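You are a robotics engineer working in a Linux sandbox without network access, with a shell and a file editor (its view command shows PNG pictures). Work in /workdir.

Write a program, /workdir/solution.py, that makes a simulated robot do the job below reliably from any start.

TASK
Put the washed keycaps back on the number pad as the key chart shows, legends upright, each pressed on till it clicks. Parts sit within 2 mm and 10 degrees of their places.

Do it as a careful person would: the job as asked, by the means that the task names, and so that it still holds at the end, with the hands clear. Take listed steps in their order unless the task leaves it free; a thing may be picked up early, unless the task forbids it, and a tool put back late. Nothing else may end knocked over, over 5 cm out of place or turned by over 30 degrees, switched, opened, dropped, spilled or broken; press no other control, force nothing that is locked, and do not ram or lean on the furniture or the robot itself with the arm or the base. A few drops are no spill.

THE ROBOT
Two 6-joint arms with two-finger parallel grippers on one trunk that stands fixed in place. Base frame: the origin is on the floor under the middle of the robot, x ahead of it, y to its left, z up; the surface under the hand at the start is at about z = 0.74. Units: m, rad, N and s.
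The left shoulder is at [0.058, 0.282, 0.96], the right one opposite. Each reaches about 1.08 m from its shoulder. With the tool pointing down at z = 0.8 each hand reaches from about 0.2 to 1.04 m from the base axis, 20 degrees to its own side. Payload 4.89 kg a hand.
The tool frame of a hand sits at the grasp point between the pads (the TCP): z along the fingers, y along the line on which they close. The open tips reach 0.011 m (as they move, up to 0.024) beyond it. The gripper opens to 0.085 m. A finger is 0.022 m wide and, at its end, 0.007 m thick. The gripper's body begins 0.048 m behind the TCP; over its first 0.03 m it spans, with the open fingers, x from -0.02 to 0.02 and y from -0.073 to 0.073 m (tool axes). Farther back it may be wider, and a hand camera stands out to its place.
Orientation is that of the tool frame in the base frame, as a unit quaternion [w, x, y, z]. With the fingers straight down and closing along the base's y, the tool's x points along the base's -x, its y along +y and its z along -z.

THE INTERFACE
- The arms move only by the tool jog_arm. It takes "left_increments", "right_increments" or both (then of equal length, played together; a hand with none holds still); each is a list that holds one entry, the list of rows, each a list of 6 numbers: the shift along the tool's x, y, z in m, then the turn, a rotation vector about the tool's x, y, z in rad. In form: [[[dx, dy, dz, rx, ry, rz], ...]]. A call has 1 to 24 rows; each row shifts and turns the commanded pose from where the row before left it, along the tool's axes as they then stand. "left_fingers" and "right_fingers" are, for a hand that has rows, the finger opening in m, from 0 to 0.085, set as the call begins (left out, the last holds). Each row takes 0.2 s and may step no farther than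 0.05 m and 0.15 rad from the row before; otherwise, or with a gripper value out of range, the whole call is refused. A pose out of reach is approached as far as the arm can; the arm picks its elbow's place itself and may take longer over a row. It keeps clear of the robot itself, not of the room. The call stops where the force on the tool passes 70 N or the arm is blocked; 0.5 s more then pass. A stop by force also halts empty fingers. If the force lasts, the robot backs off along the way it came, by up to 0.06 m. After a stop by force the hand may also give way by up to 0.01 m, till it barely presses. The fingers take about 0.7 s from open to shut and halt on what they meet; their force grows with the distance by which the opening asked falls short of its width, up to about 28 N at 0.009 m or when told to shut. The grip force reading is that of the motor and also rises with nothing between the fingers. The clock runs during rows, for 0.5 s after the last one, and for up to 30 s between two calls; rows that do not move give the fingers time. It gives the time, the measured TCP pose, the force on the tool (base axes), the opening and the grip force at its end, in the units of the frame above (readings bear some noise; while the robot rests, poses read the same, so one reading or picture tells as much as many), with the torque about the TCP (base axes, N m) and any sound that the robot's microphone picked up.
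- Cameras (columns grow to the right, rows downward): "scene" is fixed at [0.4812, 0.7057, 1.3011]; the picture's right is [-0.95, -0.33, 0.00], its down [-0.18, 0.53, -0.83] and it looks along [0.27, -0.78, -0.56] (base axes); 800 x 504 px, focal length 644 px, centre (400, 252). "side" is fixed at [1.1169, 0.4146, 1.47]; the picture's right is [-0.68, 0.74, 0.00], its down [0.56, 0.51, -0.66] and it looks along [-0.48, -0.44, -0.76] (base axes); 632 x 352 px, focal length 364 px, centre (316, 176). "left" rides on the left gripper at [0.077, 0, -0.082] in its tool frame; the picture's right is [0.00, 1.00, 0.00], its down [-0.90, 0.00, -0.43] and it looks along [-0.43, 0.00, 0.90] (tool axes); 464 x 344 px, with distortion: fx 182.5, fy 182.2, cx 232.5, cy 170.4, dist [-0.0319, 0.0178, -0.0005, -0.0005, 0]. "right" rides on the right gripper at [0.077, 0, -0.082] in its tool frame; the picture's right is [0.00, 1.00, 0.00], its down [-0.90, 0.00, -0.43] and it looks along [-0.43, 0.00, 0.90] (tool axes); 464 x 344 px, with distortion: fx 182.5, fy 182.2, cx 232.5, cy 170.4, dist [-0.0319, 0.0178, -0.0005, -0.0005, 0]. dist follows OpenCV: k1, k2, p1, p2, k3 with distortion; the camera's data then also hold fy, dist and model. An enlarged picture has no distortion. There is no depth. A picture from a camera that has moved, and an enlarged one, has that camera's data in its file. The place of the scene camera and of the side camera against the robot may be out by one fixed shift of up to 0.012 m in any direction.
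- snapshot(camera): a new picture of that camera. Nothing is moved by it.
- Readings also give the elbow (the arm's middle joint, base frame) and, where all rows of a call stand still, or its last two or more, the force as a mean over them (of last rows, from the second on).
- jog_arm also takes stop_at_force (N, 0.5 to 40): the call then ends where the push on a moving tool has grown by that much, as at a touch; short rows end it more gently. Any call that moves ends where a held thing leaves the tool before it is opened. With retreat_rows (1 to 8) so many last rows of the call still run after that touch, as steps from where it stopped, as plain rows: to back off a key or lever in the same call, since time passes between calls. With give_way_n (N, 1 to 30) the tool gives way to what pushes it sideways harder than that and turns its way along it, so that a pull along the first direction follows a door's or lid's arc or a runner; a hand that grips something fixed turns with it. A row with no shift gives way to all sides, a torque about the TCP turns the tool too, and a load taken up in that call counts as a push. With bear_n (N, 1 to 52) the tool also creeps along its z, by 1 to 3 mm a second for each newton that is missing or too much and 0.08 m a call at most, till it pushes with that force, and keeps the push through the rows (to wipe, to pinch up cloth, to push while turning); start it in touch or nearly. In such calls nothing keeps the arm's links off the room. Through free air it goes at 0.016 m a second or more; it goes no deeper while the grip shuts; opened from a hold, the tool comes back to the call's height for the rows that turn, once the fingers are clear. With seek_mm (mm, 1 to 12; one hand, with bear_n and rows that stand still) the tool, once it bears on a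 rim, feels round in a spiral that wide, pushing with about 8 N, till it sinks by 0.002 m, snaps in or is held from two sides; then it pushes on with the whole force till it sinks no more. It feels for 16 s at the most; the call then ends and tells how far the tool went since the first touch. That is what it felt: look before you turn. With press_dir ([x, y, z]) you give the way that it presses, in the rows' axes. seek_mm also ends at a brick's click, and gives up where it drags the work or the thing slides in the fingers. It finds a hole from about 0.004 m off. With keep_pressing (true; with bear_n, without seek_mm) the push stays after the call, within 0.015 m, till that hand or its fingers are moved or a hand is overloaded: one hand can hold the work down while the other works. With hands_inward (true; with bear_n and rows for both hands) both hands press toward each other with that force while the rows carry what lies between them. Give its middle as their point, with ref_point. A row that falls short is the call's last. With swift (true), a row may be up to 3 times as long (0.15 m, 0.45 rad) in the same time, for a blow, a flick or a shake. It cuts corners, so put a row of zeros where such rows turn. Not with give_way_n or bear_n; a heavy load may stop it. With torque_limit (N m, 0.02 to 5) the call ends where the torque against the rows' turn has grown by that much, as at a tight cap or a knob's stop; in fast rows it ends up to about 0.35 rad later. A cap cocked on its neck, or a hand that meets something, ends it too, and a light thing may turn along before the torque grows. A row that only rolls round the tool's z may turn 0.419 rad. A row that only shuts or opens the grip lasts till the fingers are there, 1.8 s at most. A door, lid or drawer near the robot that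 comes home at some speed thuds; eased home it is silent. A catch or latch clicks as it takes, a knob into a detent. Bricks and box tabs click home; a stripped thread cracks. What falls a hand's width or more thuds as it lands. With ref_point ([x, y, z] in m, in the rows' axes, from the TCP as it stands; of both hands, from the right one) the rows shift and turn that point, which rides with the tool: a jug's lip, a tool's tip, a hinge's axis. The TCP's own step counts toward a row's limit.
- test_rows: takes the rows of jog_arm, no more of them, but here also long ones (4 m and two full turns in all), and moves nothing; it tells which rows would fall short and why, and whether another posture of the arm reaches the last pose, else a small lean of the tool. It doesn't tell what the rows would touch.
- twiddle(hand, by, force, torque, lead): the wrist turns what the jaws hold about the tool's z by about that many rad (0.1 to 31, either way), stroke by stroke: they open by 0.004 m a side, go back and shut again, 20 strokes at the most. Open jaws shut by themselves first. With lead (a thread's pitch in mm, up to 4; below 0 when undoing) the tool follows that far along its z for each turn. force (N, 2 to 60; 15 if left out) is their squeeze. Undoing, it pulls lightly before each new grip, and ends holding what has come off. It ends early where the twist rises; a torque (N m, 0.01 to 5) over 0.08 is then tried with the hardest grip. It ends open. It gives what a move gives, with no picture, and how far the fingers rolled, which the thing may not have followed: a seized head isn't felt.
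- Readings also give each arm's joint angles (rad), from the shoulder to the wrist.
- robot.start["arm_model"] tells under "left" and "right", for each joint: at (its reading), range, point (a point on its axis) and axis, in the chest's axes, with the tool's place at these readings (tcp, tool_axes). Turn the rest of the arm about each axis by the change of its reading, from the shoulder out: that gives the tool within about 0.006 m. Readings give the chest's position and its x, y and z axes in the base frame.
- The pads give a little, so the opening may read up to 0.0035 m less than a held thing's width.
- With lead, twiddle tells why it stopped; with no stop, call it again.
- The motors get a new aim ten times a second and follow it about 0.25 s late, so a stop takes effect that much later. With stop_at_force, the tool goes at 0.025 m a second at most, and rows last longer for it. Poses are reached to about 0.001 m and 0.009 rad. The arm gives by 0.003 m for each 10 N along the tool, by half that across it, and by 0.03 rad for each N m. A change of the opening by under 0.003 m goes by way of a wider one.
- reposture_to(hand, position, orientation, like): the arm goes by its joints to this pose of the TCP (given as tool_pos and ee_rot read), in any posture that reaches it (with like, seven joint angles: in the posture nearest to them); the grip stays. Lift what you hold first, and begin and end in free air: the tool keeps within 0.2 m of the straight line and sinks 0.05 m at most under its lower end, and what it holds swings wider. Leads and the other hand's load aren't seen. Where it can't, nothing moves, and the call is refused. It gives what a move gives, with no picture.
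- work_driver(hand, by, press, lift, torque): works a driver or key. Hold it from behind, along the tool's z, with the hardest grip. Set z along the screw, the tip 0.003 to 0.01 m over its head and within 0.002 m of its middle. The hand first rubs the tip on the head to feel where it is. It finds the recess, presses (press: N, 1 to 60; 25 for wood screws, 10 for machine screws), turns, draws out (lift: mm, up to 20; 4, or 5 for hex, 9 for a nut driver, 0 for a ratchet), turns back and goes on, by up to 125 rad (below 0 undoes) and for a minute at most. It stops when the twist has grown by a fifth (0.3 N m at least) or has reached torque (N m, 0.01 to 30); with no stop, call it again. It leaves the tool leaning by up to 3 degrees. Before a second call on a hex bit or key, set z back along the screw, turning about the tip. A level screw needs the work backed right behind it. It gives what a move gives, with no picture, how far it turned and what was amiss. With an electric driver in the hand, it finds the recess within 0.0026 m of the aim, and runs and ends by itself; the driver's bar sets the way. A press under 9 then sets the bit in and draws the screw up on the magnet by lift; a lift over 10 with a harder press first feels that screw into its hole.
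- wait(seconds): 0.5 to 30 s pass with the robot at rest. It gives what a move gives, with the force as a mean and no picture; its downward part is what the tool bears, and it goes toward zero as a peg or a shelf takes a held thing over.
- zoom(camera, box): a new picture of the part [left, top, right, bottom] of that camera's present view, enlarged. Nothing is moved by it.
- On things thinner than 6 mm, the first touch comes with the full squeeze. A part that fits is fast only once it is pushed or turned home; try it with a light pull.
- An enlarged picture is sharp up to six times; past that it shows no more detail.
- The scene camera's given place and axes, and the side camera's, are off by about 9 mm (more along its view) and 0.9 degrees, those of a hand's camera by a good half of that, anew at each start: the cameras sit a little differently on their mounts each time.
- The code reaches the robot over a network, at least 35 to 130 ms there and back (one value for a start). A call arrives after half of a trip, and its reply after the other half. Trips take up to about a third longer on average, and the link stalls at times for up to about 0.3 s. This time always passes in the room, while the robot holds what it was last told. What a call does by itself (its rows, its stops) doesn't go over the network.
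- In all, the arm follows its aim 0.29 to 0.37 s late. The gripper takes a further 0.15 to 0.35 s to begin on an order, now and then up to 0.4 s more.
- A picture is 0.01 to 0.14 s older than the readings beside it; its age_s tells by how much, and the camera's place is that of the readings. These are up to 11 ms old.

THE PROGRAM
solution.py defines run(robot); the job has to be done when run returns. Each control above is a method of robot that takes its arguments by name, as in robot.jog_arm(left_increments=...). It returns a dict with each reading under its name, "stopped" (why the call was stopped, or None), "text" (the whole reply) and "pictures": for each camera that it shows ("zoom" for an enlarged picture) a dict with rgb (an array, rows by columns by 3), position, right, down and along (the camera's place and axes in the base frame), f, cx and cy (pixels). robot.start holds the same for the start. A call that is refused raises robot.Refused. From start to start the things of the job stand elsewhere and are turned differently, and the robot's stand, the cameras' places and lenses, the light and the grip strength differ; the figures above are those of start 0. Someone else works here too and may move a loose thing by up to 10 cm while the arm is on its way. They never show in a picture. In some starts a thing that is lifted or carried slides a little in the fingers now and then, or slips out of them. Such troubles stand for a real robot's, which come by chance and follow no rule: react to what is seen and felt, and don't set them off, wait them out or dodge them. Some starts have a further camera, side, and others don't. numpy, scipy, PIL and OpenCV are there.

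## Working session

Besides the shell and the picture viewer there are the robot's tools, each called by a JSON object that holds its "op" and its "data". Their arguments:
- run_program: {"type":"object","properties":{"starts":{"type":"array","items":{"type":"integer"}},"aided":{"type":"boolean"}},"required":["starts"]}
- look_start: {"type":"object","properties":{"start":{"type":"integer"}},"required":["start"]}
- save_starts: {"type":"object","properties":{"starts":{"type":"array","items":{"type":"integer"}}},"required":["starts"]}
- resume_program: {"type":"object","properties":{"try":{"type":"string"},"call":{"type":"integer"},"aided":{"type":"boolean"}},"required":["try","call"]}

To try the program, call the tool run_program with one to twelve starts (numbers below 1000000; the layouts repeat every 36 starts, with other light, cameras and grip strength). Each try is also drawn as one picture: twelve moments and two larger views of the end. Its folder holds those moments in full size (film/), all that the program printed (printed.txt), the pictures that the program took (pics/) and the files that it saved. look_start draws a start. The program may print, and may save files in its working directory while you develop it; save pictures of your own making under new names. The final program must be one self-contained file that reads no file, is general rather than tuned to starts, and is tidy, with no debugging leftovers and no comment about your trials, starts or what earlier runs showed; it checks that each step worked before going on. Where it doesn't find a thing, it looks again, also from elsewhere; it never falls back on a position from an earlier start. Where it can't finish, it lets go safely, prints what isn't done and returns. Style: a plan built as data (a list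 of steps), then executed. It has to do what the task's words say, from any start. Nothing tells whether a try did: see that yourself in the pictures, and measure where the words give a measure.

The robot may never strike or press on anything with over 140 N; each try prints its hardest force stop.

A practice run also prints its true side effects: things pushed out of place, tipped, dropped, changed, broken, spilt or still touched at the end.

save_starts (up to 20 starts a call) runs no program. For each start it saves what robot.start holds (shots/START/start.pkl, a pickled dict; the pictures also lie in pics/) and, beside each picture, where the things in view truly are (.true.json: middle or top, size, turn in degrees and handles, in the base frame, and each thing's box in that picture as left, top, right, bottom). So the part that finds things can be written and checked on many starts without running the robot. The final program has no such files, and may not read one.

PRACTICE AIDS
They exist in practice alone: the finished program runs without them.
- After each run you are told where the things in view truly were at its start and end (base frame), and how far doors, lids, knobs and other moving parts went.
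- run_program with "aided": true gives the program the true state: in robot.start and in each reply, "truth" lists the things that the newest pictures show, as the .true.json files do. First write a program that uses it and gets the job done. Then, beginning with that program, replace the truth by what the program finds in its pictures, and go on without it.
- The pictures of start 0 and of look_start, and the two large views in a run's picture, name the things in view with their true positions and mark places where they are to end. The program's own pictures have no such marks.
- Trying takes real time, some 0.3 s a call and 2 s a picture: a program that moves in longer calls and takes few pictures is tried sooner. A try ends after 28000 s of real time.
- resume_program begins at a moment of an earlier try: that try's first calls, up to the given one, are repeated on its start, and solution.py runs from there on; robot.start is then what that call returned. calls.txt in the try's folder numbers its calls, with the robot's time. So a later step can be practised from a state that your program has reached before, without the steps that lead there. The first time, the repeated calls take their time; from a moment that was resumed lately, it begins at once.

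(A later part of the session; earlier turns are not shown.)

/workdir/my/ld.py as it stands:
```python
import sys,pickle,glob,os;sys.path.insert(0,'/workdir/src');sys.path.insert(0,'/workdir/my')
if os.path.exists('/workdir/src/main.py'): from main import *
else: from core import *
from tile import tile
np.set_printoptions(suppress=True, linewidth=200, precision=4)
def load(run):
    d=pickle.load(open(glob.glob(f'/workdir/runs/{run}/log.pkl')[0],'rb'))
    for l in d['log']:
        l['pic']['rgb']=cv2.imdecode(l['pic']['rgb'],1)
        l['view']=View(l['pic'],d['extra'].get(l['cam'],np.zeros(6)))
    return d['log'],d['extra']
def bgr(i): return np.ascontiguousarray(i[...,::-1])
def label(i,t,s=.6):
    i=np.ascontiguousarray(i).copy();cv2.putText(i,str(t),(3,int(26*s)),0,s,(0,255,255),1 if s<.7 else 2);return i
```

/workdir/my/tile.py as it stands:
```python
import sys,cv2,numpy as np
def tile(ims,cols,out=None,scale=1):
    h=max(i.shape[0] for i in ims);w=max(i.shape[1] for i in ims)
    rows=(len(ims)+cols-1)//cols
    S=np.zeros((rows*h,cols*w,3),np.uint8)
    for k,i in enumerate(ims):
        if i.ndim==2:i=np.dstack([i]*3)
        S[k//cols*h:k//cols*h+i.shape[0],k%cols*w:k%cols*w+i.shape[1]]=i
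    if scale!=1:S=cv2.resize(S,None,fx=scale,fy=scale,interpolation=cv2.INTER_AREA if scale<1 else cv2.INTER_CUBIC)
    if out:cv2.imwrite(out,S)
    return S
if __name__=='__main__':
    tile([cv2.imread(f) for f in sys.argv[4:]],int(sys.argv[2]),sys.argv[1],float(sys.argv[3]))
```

```bash
cd /workdir; grep -v -E " read |stray|release" runs/008_start0/printed.txt | cut -c1-170 | head -105; python3 - <<'E'
import sys;sys.path.insert(0,'my')
from ld import *
L,X_=load('008_start0')
m=X_['map'].astype('u1')*255
s=[l for l in L if l['n'] in (319,331)]
tile([bgr(L[-1]['view'].rgb),m[70:418,20:484]]+[bgr(l['view'].rgb) for l in s],4,'my/v1.png',.9)
E
```

```text
CAL left 7 [-0.0004 -0.0003 -0.0056  0.0061  0.0113 -0.0017] [0.8199 0.0902 0.7399] -0.0002 0.25 [-0.0368  0.0339]
CAL right 7 [-0.0006  0.0026  0.0061 -0.0142  0.0023  0.0037] [0.8199 0.0902 0.7399] -0.0002 0.6 [-0.1081  0.0493]
SURVEY missing set()
FIT Num call 62
  gripped left tilt 0.00 w 0.0155 27.9 held [-0.2267  0.     -4.2189] call 71 103.5
   73 Num hold 0.90 shift [-0.9 -0.   0. ] w 0.0155 | true-est [ 0.1 -0.3  0.6] yaw -0 tilt 0
   79 Num set 0.99 shift [-0.8  0.2  0. ] | true-est [0.  0.2 1.1] yaw 0 tilt 0
  press heard: snap z -0.2 [-1.55  0.36  6.17]
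FIT / call 82
  gripped left tilt 0.00 w 0.0155 27.7 held [-0.5222  0.     -4.7261] call 89 130.0
   91 / hold 0.83 shift [-0.1  0.2  0. ] w 0.0155 | true-est [0.4 0.9 0.5] yaw -179 tilt 0
   97 / set 0.99 shift [1.  0.5 0. ] | true-est [ 0.  -0.8  1.1] yaw -180 tilt 0
  press heard: snap z -0.2 [-0.83 -0.04  4.92]
FIT x call 100
  gripped left tilt 0.18 w 0.0156 27.4 held [-0.6538  0.     -3.0699] call 106 153.1
   108 x hold 0.86 shift [-0.7 -0.5  0.1] w 0.0156 | true-est [-0.1 -0.3  0.4] yaw -1 tilt 0
   114 x set 0.99 shift [-1.1  0.5  0. ] | true-est [0.  0.3 1.1] yaw 0 tilt 0
  press heard: snap z 0.0 [-0.7   0.57  6.6 ]
FIT - call 117
  gripped left tilt 0.00 w 0.0155 27.8 held [ 0.1485  0.     -4.7125] call 123 175.9
   125 - hold 0.83 shift [-0.6 -0.3 -0. ] w 0.0155 | true-est [ 0.2 -0.3  0.5] yaw 0 tilt 0
   132 - set 0.92 shift [-0.8  0.1  0. ] | true-est [ 0.  -0.7  1.1] yaw 6 tilt 0
  press heard: snap z -0.3 [-2.04  0.25  5.14]
FIT 7 call 135
  gripped left tilt 0.24 w 0.0151 28.5 held [ 0.1102  0.     -2.2798] call 141 198.2
   143 7 hold 0.95 shift [0.5 0.1 0.1] w 0.0151 | true-est [-0.6  0.  -0.1] yaw 0 tilt 0
   150 7 set 0.99 shift [0.1 0.8 0. ] | true-est [0.1 0.2 1.1] yaw -1 tilt 0
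  press heard: snap z -0.2 [-1.56  0.32  6.69]
FIT 8 call 153
  gripped left tilt 0.00 w 0.0158 27.9 held [ 0.1707  0.     -4.519 ] call 160 223.6
   162 8 hold 0.95 shift [-0.1  0.1  0. ] w 0.0158 | true-est [-0.5  0.3  0.2] yaw -0 tilt 0
   167 8 set 0.99 shift [0.6 0.  0. ] | true-est [0.1 0.2 1.1] yaw 1 tilt 0
  press heard: snap z -0.1 [-1.15  0.35  5.57]
FIT 9 call 170
  gripped left tilt 0.00 w 0.0154 28.1 held [-0.401   0.     -4.0175] call 176 243.3
   178 9 hold 0.95 shift [-1.1 -0.2 -0. ] w 0.0154 | true-est [-0.3 -0.3  0.1] yaw 0 tilt 2
   185 9 set 0.94 shift [1.  0.2 0. ] | true-est [ 0.1 -0.7  1.1] yaw 6 tilt 0
  press heard: snap z -0.3 [-1.51  0.43  5.5 ]
FIT + call 188
  gripped left tilt 0.00 w 0.0158 27.9 held [-0.3372  0.     -4.3222] call 195 270.2
   197 + hold 0.89 shift [-0.7  0.4 -0. ] w 0.0158 | true-est [-0.1  0.4  0.1] yaw -0 tilt 1
   203 + set 0.99 shift [0.1 1.2 0. ] | true-est [0.6 0.3 1.1] yaw 1 tilt 0
  press heard: snap z -0.0 [-2.64  0.8   7.01]
FIT 4 call 206
  gripped left tilt 0.00 w 0.0155 27.3 held [-0.2735  0.     -4.4212] call 212 293.0
   214 4 hold 0.98 shift [-0.9  0.  -0. ] w 0.0155 | true-est [-0.5 -0.2  0.8] yaw 0 tilt 0
   221 4 set 0.99 shift [-0.6  0.2  0. ] | true-est [0.1 0.2 1.1] yaw -2 tilt 0
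  press heard: snap z -0.2 [-1.56  0.53  7.26]
FIT 5 call 224
  gripped right tilt 0.06 w 0.0153 27.4 held [ 0.7383  0.     -3.3431] call 231 322.8
   >> call 233 329.2 stopped in row 1 (right hand): the held thing left the tool; the commanded pose is now the measured one
TROUBLE 5 the hand did not get where it was sent
SURVEY missing {'+', 'Num', '7', 'x', '/', '4', '5', '9', '8', '-'}
FIT 6 call 252
  gripped right tilt 0.00 w 0.0156 27.6 held [-0.2294  0.     -4.52  ] call 257 364.8
   260 6 hold 0.98 shift [-0.7 -0.9  0. ] w 0.0156 | true-est [ 0.4 -0.   0.2] yaw -0 tilt 1
   265 6 set 0.98 shift [-0.4 -0.4  0. ] | true-est [0.1 0.3 1.1] yaw 0 tilt 0
  press heard: snap z -0.2 [-1.05 -0.58  4.75]
FIT 1 call 268
  gripped left tilt 0.00 w 0.0157 27.0 held [-0.4331  0.     -4.119 ] call 277 396.7
   279 1 hold 0.98 shift [-0.7 -0.4 -0. ] w 0.0157 | true-est [-0.4 -0.2 -0.1] yaw 0 tilt 1
   286 1 set 0.99 shift [-0.6  0.6  0. ] | true-est [0.2 0.2 1.1] yaw 0 tilt 0
  press heard: snap z -0.2 [0.13 0.9  5.94]
FIT 2 call 289
  gripped left tilt 0.00 w 0.0158 27.8 held [ 0.3858  0.     -5.1176] call 294 418.8
   296 2 hold 0.98 shift [-0.5 -0.2 -0. ] w 0.0158 | true-est [ 0.  -0.2  0.4] yaw 0 tilt 1
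   301 2 set 0.99 shift [-0.2  0.2  0. ] | true-est [ 0.2 -0.8  1.1] yaw 0 tilt 0
  press heard: snap z -0.2 [-1.45  0.85  7.41]
FIT 3 call 304
  gripped left tilt 0.00 w 0.0157 27.7 held [-0.3928  0.     -5.1175] call 310 440.5
   >> call 311 443.0 stopped in row 10 (left hand): the held thing left the tool; the commanded pose is now the measured one
TROUBLE 3 the hand did not get where it was sent
SURVEY missing {'+', 'Num', '7', 'x', '1', '6', '/', '4', '2', '5', '9', '8', '-'}
  gripped right tilt 0.00 w 0.0157 27.9 held [ 0.1027  0.     -5.2178] call 337 475.1
   339 3 hold 0.99 shift [ 0.1 -0.7 -0. ] w 0.0157 | true-est [ 0.2 -0.5 -0.2] yaw 0 tilt 0
   345 3 set 0.99 shift [-0.6 -0.5  0. ] | true-est [0.2 0.3 1.1] yaw 0 tilt 0
  press heard: snap z -0.2 [-0.55 -0.43  3.23]
FIT Enter call 348
  gripped right tilt 0.00 w 0.0153 28.1 held [ 0.1264  0.     -3.7194] call 354 499.8
   356 Enter hold 0.95 shift [-0.5 -0.7  0. ] w 0.0153 | true-est [ 0.6 -0.4  0.4] yaw 0 tilt 0
   362 Enter set 0.97 shift [-0.1 -0.9  0. ] | true-est [-0.3 -0.7  1.1] yaw 0 tilt 0
  press heard: snap z -0.2 [-0.95 -0.48  4.2 ]
FIT 0 call 365
  gripped left tilt 0.00 w 0.034 28.1 held [ 0.086   0.     -3.8195] call 371 528.7
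   373 0 hold 0.99 shift [-0.6 -0.2 -0. ] w 0.0340 | true-est [-0.  -0.4  0.1] yaw 0 tilt 0
   381 0 set 0.99 shift [ 0.2 -0.4  0. ] | true-est [ 0.2 -0.3  1.1] yaw 0 tilt 0
  press heard: snap z -0.2 [-1.51  0.38  4.88]
FIT Del call 384
  gripped left tilt 0.00 w 0.0157 28.1 held [ 0.4744  0.     -4.2216] call 391 559.5
   393 Del hold 0.96 shift [-0.2 -0.3  0. ] w 0.0157 | at [0.7829 0.082  0.7986]
   400 Del set 0.98 shift [-0.6  0.8  0. ] | at [0.7818 0.0807 0.7709]
  press heard: snap z -0.3 [-0.9   0.35  4.52]
END not seated {'5'}
real 810 cpu 18
```

View /workdir/my/v1.png

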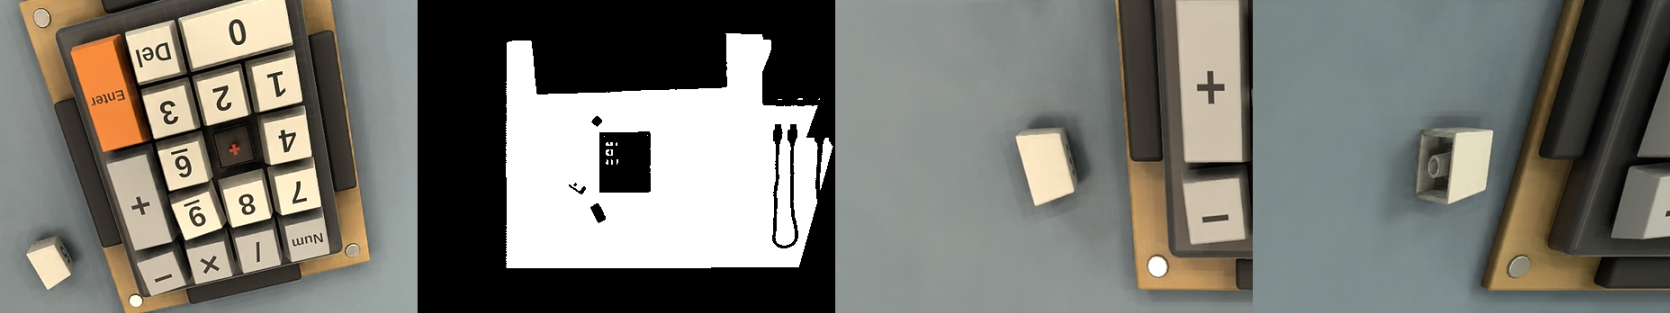

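```bash
cd /workdir && wc src/*.py && cat src/core.py
```

```text
  134   723  5913 src/caps.py
  305  1539 12588 src/core.py
   42   260  2280 src/dbg.py
   40    92  1917 src/exp1.py
   14    46   615 src/exp1b.py
  367  1887 17673 src/job.py
   73   719  5223 src/legends.py
  881  4868 41399 src/main.py
 1856 10134 87608 total
import itertools
from dataclasses import dataclass

import cv2
import numpy as np
from scipy.optimize import least_squares
from scipy.spatial.transform import Rotation

# The key chart: legend -> (column, row, width, depth) in key pitches, row 0 farthest from the user.
CHART = {
    "Num": (0, 0, 1, 1), "/": (1, 0, 1, 1), "x": (2, 0, 1, 1), "-": (3, 0, 1, 1),
    "7": (0, 1, 1, 1), "8": (1, 1, 1, 1), "9": (2, 1, 1, 1), "+": (3, 1.5, 1, 2),
    "4": (0, 2, 1, 1), "5": (1, 2, 1, 1), "6": (2, 2, 1, 1),
    "1": (0, 3, 1, 1), "2": (1, 3, 1, 1), "3": (2, 3, 1, 1), "Enter": (3, 3.5, 1, 2),
    "0": (0.5, 4, 2, 1), "Del": (2, 4, 1, 1),
}
PITCH = 0.01905
TABLE_Z = 0.74
STEM_MIDDLE = 0.028
TIP = 0.024
X, Y, Z = np.eye(3)
DOWN = np.diag([-1.0, 1.0, -1.0])
KEYS = np.array([[(c - 1.5) * PITCH, (2 - r) * PITCH, 0] for c, r, _, _ in CHART.values()])


class Trouble(Exception):
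    """A step did not work."""


def turn(vector):
    return cv2.Rodrigues(np.asarray(vector, float))[0]


def turn_vector(matrix):
    return Rotation.from_matrix(matrix).as_rotvec()


def wrap(angle):
    return (angle + np.pi) % (2 * np.pi) - np.pi


def norm(vectors):
    return np.linalg.norm(vectors, axis=-1)


def heading(vector):
    return np.arctan2(vector[1], vector[0])


@dataclass
class Pose:
    p: np.ndarray
    R: np.ndarray

    def __matmul__(self, other):
        return Pose(self.p + self.R @ other.p, self.R @ other.R)

    def inverse(self):
        return Pose(-self.R.T @ self.p, self.R.T)

    def apply(self, points):
        return np.asarray(points) @ self.R.T + self.p

    def shifted(self, by):
        return Pose(self.p + by, self.R)

    def at_height(self, z):
        return Pose(np.array([self.p[0], self.p[1], z]), self.R)


def pose_of(numbers):
    return Pose(np.array(numbers[:3], float), turn(numbers[3:6]))


TCP = Pose(-Z * TIP, np.eye(3))


class View:
    """A picture with its pinhole camera."""

    def __init__(self, picture, mount_error=np.zeros(6)):
        axes = np.column_stack([picture["right"], picture["down"], picture["along"]])
        self.given = Pose(np.array(picture["position"]), turn(turn_vector(axes)))
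        self.pose = self.given @ pose_of(mount_error)
        self.rgb, self.f = np.ascontiguousarray(picture["rgb"]), picture["f"]
        self.centre = np.array([picture["cx"], picture["cy"]]) - 0.5
        self.size = np.array(self.rgb.shape[1::-1])

    def project(self, points, pose=None):
        pose = pose or self.pose
        local = (np.asarray(points) - pose.p) @ pose.R
        return local[..., :2] / np.maximum(local[..., 2:], 1e-3) * self.f + self.centre

    def rays(self, pixels):
        flat = (np.asarray(pixels, float) - self.centre) / self.f
        return np.concatenate([flat, np.ones_like(flat[..., :1])], -1) @ self.pose.R.T

    def on_level(self, pixels, z):
        rays = self.rays(pixels)
        return self.pose.p + rays * (z - self.pose.p[2]) / np.minimum(rays[..., 2:], -1e-3)

    def sample(self, points, image=None):
        pixels = self.project(points).astype(np.float32)
        return cv2.remap(self.rgb if image is None else image, pixels, None, cv2.INTER_LINEAR)

    def scale(self, point):
        """Pixels per metre at a point."""
        return self.f / ((point - self.pose.p) @ self.pose.R[:, 2])


def plane_grid(pose, half_x, half_y, step):
    """Points of a pose's x-y plane, laid out like a picture with y upward."""
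    xs, ys = (np.arange(-round(h / step), round(h / step) + 1) * step for h in (half_x, half_y))
    gx, gy = np.meshgrid(xs, -ys)
    return pose.apply(np.dstack([gx, gy, np.zeros_like(gx)]))


def zoom_box(view, point, span):
    """The box of a camera's plain view that shows `span` metres round a point."""
    height = np.clip(span * view.scale(point), view.size[1] / 6, view.size[1])
    half = view.size * height / view.size[1] / 2
    middle = np.clip(view.project(point), half, view.size - half)
    return [int(round(v)) for v in (*(middle - half), *(middle + half))]


def stem_pixels(view, near):
    """Middles of the red spots that are of a stem's size."""
    rgb = view.rgb.astype(np.float32)
    red = rgb[..., 0] - 1.55 * rgb[..., 1:].max(-1) > 6
    _, _, stats, middles = cv2.connectedComponentsWithStats(red.astype(np.uint8))
    area = stats[:, 4] / view.scale(near) ** 2
    whole = (stats[:, :2] > 1).all(1) & (stats[:, :2] + stats[:, 2:4] < view.size - 1).all(1)
    return middles[whole & (area > 5e-6) & (area < 45e-6)]


def match_stems(view, near):
    """Lays the chart's pattern on the stems in a view: (pad pose, key indices, their pixels) or None."""
    pixels = stem_pixels(view, near)
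    if not 14 <= len(pixels) <= 40:
        return None
    spots = view.on_level(pixels, TABLE_Z + STEM_MIDDLE) @ [1, 1j, 0]
    keys = KEYS @ [1, 1j, 0]
    steps = (spots[:, None] - spots).ravel()
    steps = steps[abs(abs(steps) / PITCH - 1) < 0.09]
    spin = np.exp(1j * np.angle((steps ** 4).sum()) / 4)
    spin *= np.median(abs(steps)) / PITCH if len(steps) else 1
    trials = [(keys - key) * spin * 1j ** k + spot for k in range(4) for spot in spots for key in keys[4:7]]
    gaps = abs(np.array(trials)[:, :, None] - spots)
    best = np.minimum(gaps.min(2), 0.005).sum(1).argmin()
    found = np.flatnonzero(gaps[best].min(1) < 0.0045)
    if len(found) < 15:
        return None
    nearest = gaps[best].argmin(1)[found]
    spin, middle = np.polyfit(keys[found], spots[nearest], 1)
    pad = Pose(np.array([middle.real, middle.imag, TABLE_Z]), turn(Z * np.angle(spin)))
    return pad, found, pixels[nearest]


def pad_guesses(view, count=3):
    """Places in a view where small red specks crowd on a dark ground."""
    grid = plane_grid(Pose(np.array([0.7, 0, TABLE_Z + STEM_MIDDLE]), np.eye(3)), 0.5, 0.9, 0.002)
    rgb = view.sample(grid).astype(np.float32)
    redness = np.log((rgb[..., 0] + 10) / (rgb[..., 1] + 10))
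    specks = cv2.morphologyEx(redness, cv2.MORPH_TOPHAT, np.ones((7, 7))) > 0.2
    dark = cv2.blur(rgb[..., 1], (9, 9)) < 0.8 * np.median(view.rgb[..., 1])
    crowd = cv2.blur(cv2.dilate((specks & dark).astype(np.float32), np.ones((7, 7))), (41, 41))
    for _ in range(count):
        place = grid[np.unravel_index(crowd.argmax(), crowd.shape)]
        if crowd.max() > 0.1:
            yield place
        crowd[norm(grid - place) < 0.1] = 0


class Hand:
    """One arm with its gripper and camera. Its poses are those of the point between the fingertips."""

    def __init__(self, robot, side):
        self.robot, self.side, self.reading = robot, side, robot.start
        self.aim = self.home = self.pose
        self.plain = View(robot.start["pictures"][side])
        self.mount = self.pose.inverse() @ self.plain.given
        self.mount_error = np.zeros(6)
        self.calibrated = False
        self.heard = ""
        model = robot.start["arm_model"][side]
        points = np.array(model["point"]) + robot.start["chest position"]
        across = np.array(model["axis"][1])
        self.shoulder = points[0]
        self.offset = (points[6] - points[0]) @ across
        self.span = sum(norm(np.cross(points[b] - points[a], across)) for a, b in ((1, 3), (3, 4)))
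        self.wrist_link = abs((points[6] - points[5]) @ model["axis"][5])
        self.length = (self.pose.p - points[5]) @ self.pose.R[:, 2]
        self.roll_limit = model["range"][6][1]

    @property
    def pose(self):
        w, *xyz = self.reading[self.side + "_ee_rot"]
        axes = Rotation.from_quat([*xyz, w]).as_matrix()
        return Pose(self.reading[self.side + "_tool_pos"] + axes[:, 2] * TIP, axes)

    @property
    def width(self):
        return self.reading[self.side + "_width"]

    @property
    def force(self):
        return np.array(self.reading.get(self.side + "_mean force", self.reading[self.side + "_force"]))

    def posture(self, pose):
        """For a pose: the arm's length to spare, the heading of the arm and the wrist's roll."""
        tool = pose.R[:, 2]
        wrist = pose.p - tool * self.length - self.shoulder
        pan = heading(wrist) - np.arcsin(np.clip(self.offset / norm(wrist[:2]), -1, 1))
        across = np.array([-np.sin(pan), np.cos(pan), 0])
        link = np.cross(tool, across)
        link /= norm(link)
        spare = self.span - norm(wrist - link * self.wrist_link - across * self.offset)
        return spare, pan, np.arctan2(-link @ pose.R[:, 1], -link @ pose.R[:, 0])

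    def reaches(self, pose, margin=0.008):
        spare, _, roll = self.posture(pose)
        return margin < spare < 0.55 and abs(roll) < self.roll_limit - 0.12

    def outward(self, point):
        """The heading of the arm when its hand hangs over a point."""
        return self.posture(Pose(point, DOWN))[1]

    def _angles(self, pose):
        """The tool's lean and its yaw, unwrapped as the wrist has to turn."""
        axis = np.cross(-Z, pose.R[:, 2])
        lean = axis / max(norm(axis), 1e-9) * np.arccos(np.clip(-pose.R[2, 2], -1, 1))
        yaw = heading(turn(-lean) @ -pose.R[:, 0])
        _, pan, roll = self.posture(pose)
        return np.array([lean[0], lean[1], pan + roll + wrap(yaw - pan - roll)])

    def _rows(self, start, goal, step):
        first, last = self._angles(start), self._angles(goal)
        swing = norm(last[:2] - first[:2]) + abs(last[2] - first[2])
        count = int(max(norm(goal.p - start.p) / step, swing / 0.14)) + 1
        rows, before = [], start
        for share in np.arange(1, count + 1) / count:
            angles = first + (last - first) * share
            pose = Pose(start.p + (goal.p - start.p) * share, turn(angles * [1, 1, 0]) @ turn(angles * Z) @ DOWN)
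            change = (before @ TCP).inverse() @ (pose @ TCP)
            rows.append([*change.p.tolist(), *turn_vector(change.R).tolist()])
            before = pose
        return rows

    def move(self, *goals, fingers=None, step=0.035, rest=0, **options):
        """Goes straight from goal to goal; tells why it was stopped, if it was."""
        rows = []
        for goal in goals:
            rows += self._rows(self.aim, goal, step)
            self.aim = goal
        rows += [[0.0] * 6] * rest
        if fingers is not None:
            options[self.side + "_fingers"] = float(fingers)
        self.heard = ""
        for first in range(0, len(rows), 24):
            self.reading = self.robot.jog_arm(**{self.side + "_increments": [rows[first:first + 24]]}, **options)
            self.heard += " ".join(line for line in self.reading["text"].splitlines() if line.startswith("heard"))
            if self.reading["stopped"]:
                break
        miss = self.aim.inverse() @ self.pose
        astray = norm(miss.p) > 0.003 or norm(turn_vector(miss.R)) > 0.02
        if self.reading["stopped"] or (astray and norm(self.force) < 3):
            self.aim = self.pose
        return self.reading["stopped"]

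    def camera(self, pose=None):
        """The plain view's geometry with the hand at a pose."""
        self.plain.pose = (pose or self.pose) @ self.mount @ pose_of(self.mount_error)
        return self.plain

    def picture(self, box):
        return View(self.robot.zoom(camera=self.side, box=box)["pictures"]["zoom"], self.mount_error)

    def look(self, point, span):
        return self.picture(zoom_box(self.camera(), point, span))

    def vantage(self, point, distance, yaw=0.0, lean=0.0, sway=0.0, ahead=0.25, aside=0.0):
        """A reachable pose whose camera has a point at that distance, `ahead` rad off its axis, away from the fingers."""
        out = turn(Z * self.outward(point))
        sight = self.mount.apply(distance * turn(X * ahead) @ turn(Y * aside) @ Z)
        for more in np.arange(0, 0.8, 0.05):
            axes = out @ turn(-Y * (lean + more)) @ turn(X * sway) @ turn(Z * yaw) @ DOWN
            pose = Pose(point - axes @ sight, axes)
            if self.reaches(pose):
                return pose
        return None


def fit_mount(sightings, pad, pad_known):
    """The camera's error on its mount, and the pad's pose, from stems seen from several sides."""
    def unpack(x):
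        return x[:6], pad if pad_known else pad @ pose_of([*x[6:9], 0, 0, x[9]])

    def misses(x):
        error, place = unpack(x)
        stems = place.apply(KEYS + Z * STEM_MIDDLE)
        return np.concatenate([(view.project(stems[keys], view.given @ pose_of(error)) - pixels).ravel()
                               for view, keys, pixels in sightings])

    fit = least_squares(misses, np.zeros(6 if pad_known else 10), x_scale=1e-3, loss="soft_l1")
    return *unpack(fit.x), np.median(abs(fit.fun))
```

```bash
cd /workdir && cat src/caps.py && cut -c1-200 src/legends.py | head -40
```

```text
FOOT, TOP, HEIGHT = 0.018, 0.015, 0.012
SEATED_TOP = 0.037
PAD_BLOCKS = [(0.057, 0.067, 0.006), (0.055, 0.033, 0.014), (0.027, 0.065, 0.014),
              (0.043, 0.053, 0.021), (0.038, 0.048, SEATED_TOP)]
INK_STEP, INK_HALF = 0.000125, 0.0065
DIRECTIONS = np.array([[np.cos(a), np.sin(a)] for a in np.arange(40) * np.pi / 20])
SIGNS = np.array(list(itertools.product((-1, 1), repeat=2)))
QUARTERS = [Pose(np.zeros(3), turn(Z * k * np.pi / 2)) for k in range(4)]


@dataclass
class Cap:
    """A keycap; its pose is that of the middle of its top face, with y the legend's up."""
    size: tuple
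    pose: Pose
    name: str = None

    @property
    def half(self):
        return (FOOT + (np.array(self.size) - 1) * PITCH) / 2

    @property
    def middle(self):
        return self.pose.apply(-Z * HEIGHT / 2)

    def corners(self):
        foot = np.c_[SIGNS * self.half, np.full(4, -HEIGHT)]
        top = np.c_[SIGNS * (self.half - (FOOT - TOP) / 2), np.zeros(4)]
        return self.pose.apply(np.vstack([foot, top]))


def draw_legend(outline):
    fine = 5
    size = 2 * round(INK_HALF / INK_STEP) + 1
    image = np.zeros((size * fine,) * 2, np.uint8)
    loops = [np.array([point.split(",") for point in loop.split()], float) for loop in outline.split(";")]
    scale = np.array([1, -1]) * 0.00005 / INK_STEP * fine
    cv2.fillPoly(image, [np.int32(np.round(loop * scale) + size * fine // 2) for loop in loops], 1)
    return cv2.GaussianBlur(cv2.resize(np.float32(image), (size, size), interpolation=cv2.INTER_AREA), (0, 0), 1.2)


INKS = {name: draw_legend(outline) for name, outline in LEGENDS.items()}


def ink_on(view, pose, slack):
    """The dark marks on a cap's top face, seen square on."""
    grey = np.float32(view.rgb[..., :2].mean(-1)) + 1
    face = view.sample(plane_grid(pose, INK_HALF + slack + 0.001, INK_HALF + slack + 0.001, INK_STEP), grey)
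    face = cv2.GaussianBlur(face, (0, 0), 0.7) + 1
    ground = cv2.morphologyEx(face, cv2.MORPH_CLOSE, cv2.getStructuringElement(cv2.MORPH_ELLIPSE, (23, 23)))
    return (1 - face / ground)[8:-8, 8:-8]


def match_legend(ink, name):
    """How well a legend fits the marks, and its shift on the face."""
    scores = cv2.matchTemplate(ink, INKS[name], cv2.TM_CCOEFF_NORMED)
    _, score, _, (column, row) = cv2.minMaxLoc(scores)
    middle = (len(scores) - 1) / 2
    return score, np.array([column - middle, middle - row, 0]) * INK_STEP


def read_legend(view, cap, slack=0.0015):
    """The legend on a cap whose outline is known: (score, the cap named and turned to suit it)."""
    readings = []
    for k, quarter in enumerate(QUARTERS):
        pose, size = cap.pose @ quarter, cap.size[::-1] if k % 2 else cap.size
        ink = ink_on(view, pose, slack)
        for name in CHART:
            if CHART[name][2:] == size:
                score, shift = match_legend(ink, name)
                readings.append((score - 40 * norm(shift), Cap(size, Pose(pose.apply(shift), pose.R), name)))
    return max(readings, key=lambda reading: reading[0])


def hues(view):
    """For each pixel: how warm and how green it is, whatever its brightness."""
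    logs = np.log(cv2.GaussianBlur(np.float32(view.rgb), (0, 0), 1.2) + 8)
    return logs @ np.float32([[1, -0.5], [0, 1], [-1, -0.5]])


def hues_against_table(view, table_hue):
    hue = hues(view)
    like = abs(hue - table_hue).max(-1) < 0.06
    return hue - (np.median(hue[like], axis=0) if like.mean() > 0.05 else table_hue)


def block_corners(half_x, half_y, height):
    return np.array([[*sign * [half_x, half_y], z] for sign in SIGNS for z in (0, height)])


def cover(view, solids):
    """The pixels that convex solids, given by their corners, cover."""
    mask = np.zeros(view.rgb.shape[:2], np.uint8)
    for corners in solids:
        if ((corners - view.pose.p) @ view.pose.R[:, 2]).min() > 0.01:
            cv2.fillConvexPoly(mask, cv2.convexHull(np.int32(np.round(view.project(corners)))), 1)
    return mask > 0


def outlines(view, mask, z):
    """The whole patches of a mask that are about as large as a cap: (middle, outline) of each."""
    mask = cv2.morphologyEx(np.uint8(mask), cv2.MORPH_OPEN, cv2.getStructuringElement(cv2.MORPH_ELLIPSE, (5, 5)))
    found = []
    for contour in cv2.findContours(mask, cv2.RETR_EXTERNAL, cv2.CHAIN_APPROX_SIMPLE)[0]:
        pixels = contour[:, 0]
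        middle, sides, _ = cv2.minAreaRect(np.float32(view.on_level(pixels, z)[:, :2] * 1000))
        if (pixels > 0).all() and (pixels < view.size - 1).all() and 9 < min(sides) < 42 and max(sides) < 62:
            found.append((np.array([middle[0] / 1000, middle[1] / 1000, z]), pixels))
    return found


def fit_outline(sightings, near, size, attitude, floor):
    """The cap resting on a level in a given attitude that suits outlines best: (miss in m, cap)."""
    shape = Cap(size, Pose(np.zeros(3), attitude))
    lift = -np.array([*shape.middle[:2], shape.corners()[:, 2].min()])
    corners = shape.corners() + lift
    extents = [(view, (pixels @ DIRECTIONS.T).max(0), view.scale(near)) for view, pixels in sightings]

    def place(x):
        return pose_of([x[0], x[1], floor, 0, 0, x[2]])

    def misses(x):
        points = place(x).apply(corners)
        return np.concatenate([((view.project(points) @ DIRECTIONS.T).max(0) - extent) / scale
                               for view, extent, scale in extents]) - 0.0002

    starts = [[*near[:2], yaw] for yaw in np.arange(24) * np.pi / 12]
    costs = np.array([norm(misses(start)) for start in starts])
    dips = np.flatnonzero((costs <= np.roll(costs, 1)) & (costs <= np.roll(costs, -1)))
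    fit = min((least_squares(misses, starts[i], x_scale=[1e-3, 1e-3, 0.1], loss="cauchy", f_scale=0.0004,
                             gtol=None, max_nfev=25) for i in sorted(dips, key=costs.item)[:4]), key=lambda f: f.cost)
    return abs(fit.fun).mean(), Cap(size, place(fit.x) @ Pose(lift, attitude))
# Outlines of the printed legends as "x,y" in 0.05 mm from the middle of a cap's top; ";" parts the loops.
LEGENDS = {
    "Num":
        "-36,19 -37,-20 -33,-31 -28,-36 -18,-37 -9,-35 -1,-28 2,-36 12,-36 13,19 0,19 -1,-18 -6,-25 -15,-27 "
        "-20,-25 -23,-20 -24,19; 30,19 30,-34 31,-36 43,-34 44,2 48,9 52,11 59,10 63,3 65,-36 74,-36 77,-34 77,-1"
        " 80,7 86,11 93,10 97,3 98,-35 110,-35 110,8 103,19 89,21 77,11 69,19 64,21 54,20 45,12 40,20; -115,37 "
        "-115,-35 -105,-36 -103,-34 -104,16 -102,18 -71,-35 -54,-36 -53,36 -63,37 -66,35 -65,-14 -67,-17 -98,36",
    "/":
        "25,80 6,80 2,77 -27,-75 -25,-78 -5,-78 -2,-76 26,77",
    "x":
        "-49,73 -65,54 -22,8 -67,-36 -67,-39 -47,-56 -1,-12 43,-56 46,-56 63,-37 20,9 64,53 64,56 45,73 -1,30 "
        "-44,73",
    "-":
        "-71,44 -72,21 -70,18 66,17 68,20 68,43 66,45 -69,46",
    "7":
        "49,79 -55,78 -55,57 -53,55 19,55 22,53 -6,10 -21,-20 -30,-49 -33,-72 -32,-76 -2,-76 1,-47 9,-20 25,13 "
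        "51,55 51,76",
    "8":
        "-14,-9 -7,-7 7,-8 20,-17 23,-29 22,-42 19,-50 11,-57 1,-59 -11,-58 -23,-49 -26,-36 -25,-23 -20,-13; "
        "-9,57 8,56 17,48 19,38 18,25 14,18 7,14 -11,14 -21,24 -23,32 -21,47 -17,53; -3,77 -22,75 -33,71 -42,64 "
        "-49,53 -52,41 -49,23 -42,13 -28,5 -27,2 -42,-5 -49,-13 -54,-23 -55,-37 -51,-55 -39,-69 -23,-76 0,-78 "
        "20,-76 39,-66 49,-53 52,-32 50,-19 44,-9 23,3 40,14 47,26 48,45 44,57 37,66 25,73",
    "9":
        "-61,-103 -61,-116 -59,-119 55,-119 58,-116 58,-103 56,-100 -58,-100; -6,55 2,54 10,50 16,42 19,29 19,17 "
        "16,9 9,2 -2,-1 -10,-1 -17,3 -24,11 -27,24 -26,36 -22,46 -16,52; 0,77 -24,75 -42,65 -52,50 -56,30 -55,14 "
        "-51,1 -43,-11 -34,-18 -21,-22 -6,-22 8,-18 19,-8 22,-10 17,-39 11,-48 4,-54 -3,-56 -15,-54 -27,-41 "
        "-52,-45 -47,-59 -37,-70 -26,-76 -9,-78 15,-75 33,-62 44,-42 50,-7 48,30 39,55 33,64 23,72",
    "+":
        "-13,79 -16,75 -16,25 -68,24 -69,-2 -67,-5 -17,-5 -15,-58 11,-59 13,-56 14,-5 65,-4 67,21 63,24 15,25 "
        "13,27 12,78",
    "4":
        "11,48 13,44 12,-22 7,-24 -33,-23 -33,-17; 9,78 -59,-21 -60,-43 -52,-45 10,-45 12,-49 12,-77 37,-78 "
        "40,-76 40,-48 43,-45 60,-45 62,-27 59,-24 44,-24 40,-20 41,77",
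    "5":
        "44,79 -45,77 -50,-6 -25,-7 -8,3 6,3 19,-4 26,-21 25,-34 21,-44 15,-50 6,-54 -5,-55 -14,-52 -28,-36 "
        "-53,-39 -54,-42 -47,-58 -33,-70 -9,-77 17,-75 36,-66 50,-50 55,-33 55,-18 50,1 41,14 28,22 15,25 -3,25 "
        "-18,17 -21,20 -18,57 45,58 46,75",
    "6":
        "-60,-102 -60,-113 -57,-117 56,-117 59,-115 59,-102 56,-99 -57,-99; -6,0 3,0 12,-3 18,-9 22,-17 21,-40 "
        "17,-47 7,-54 -3,-55 -12,-52 -18,-46 -23,-35 -24,-20 -22,-12 -16,-5; -6,78 -16,76 -28,70 -36,63 -44,51 "
```

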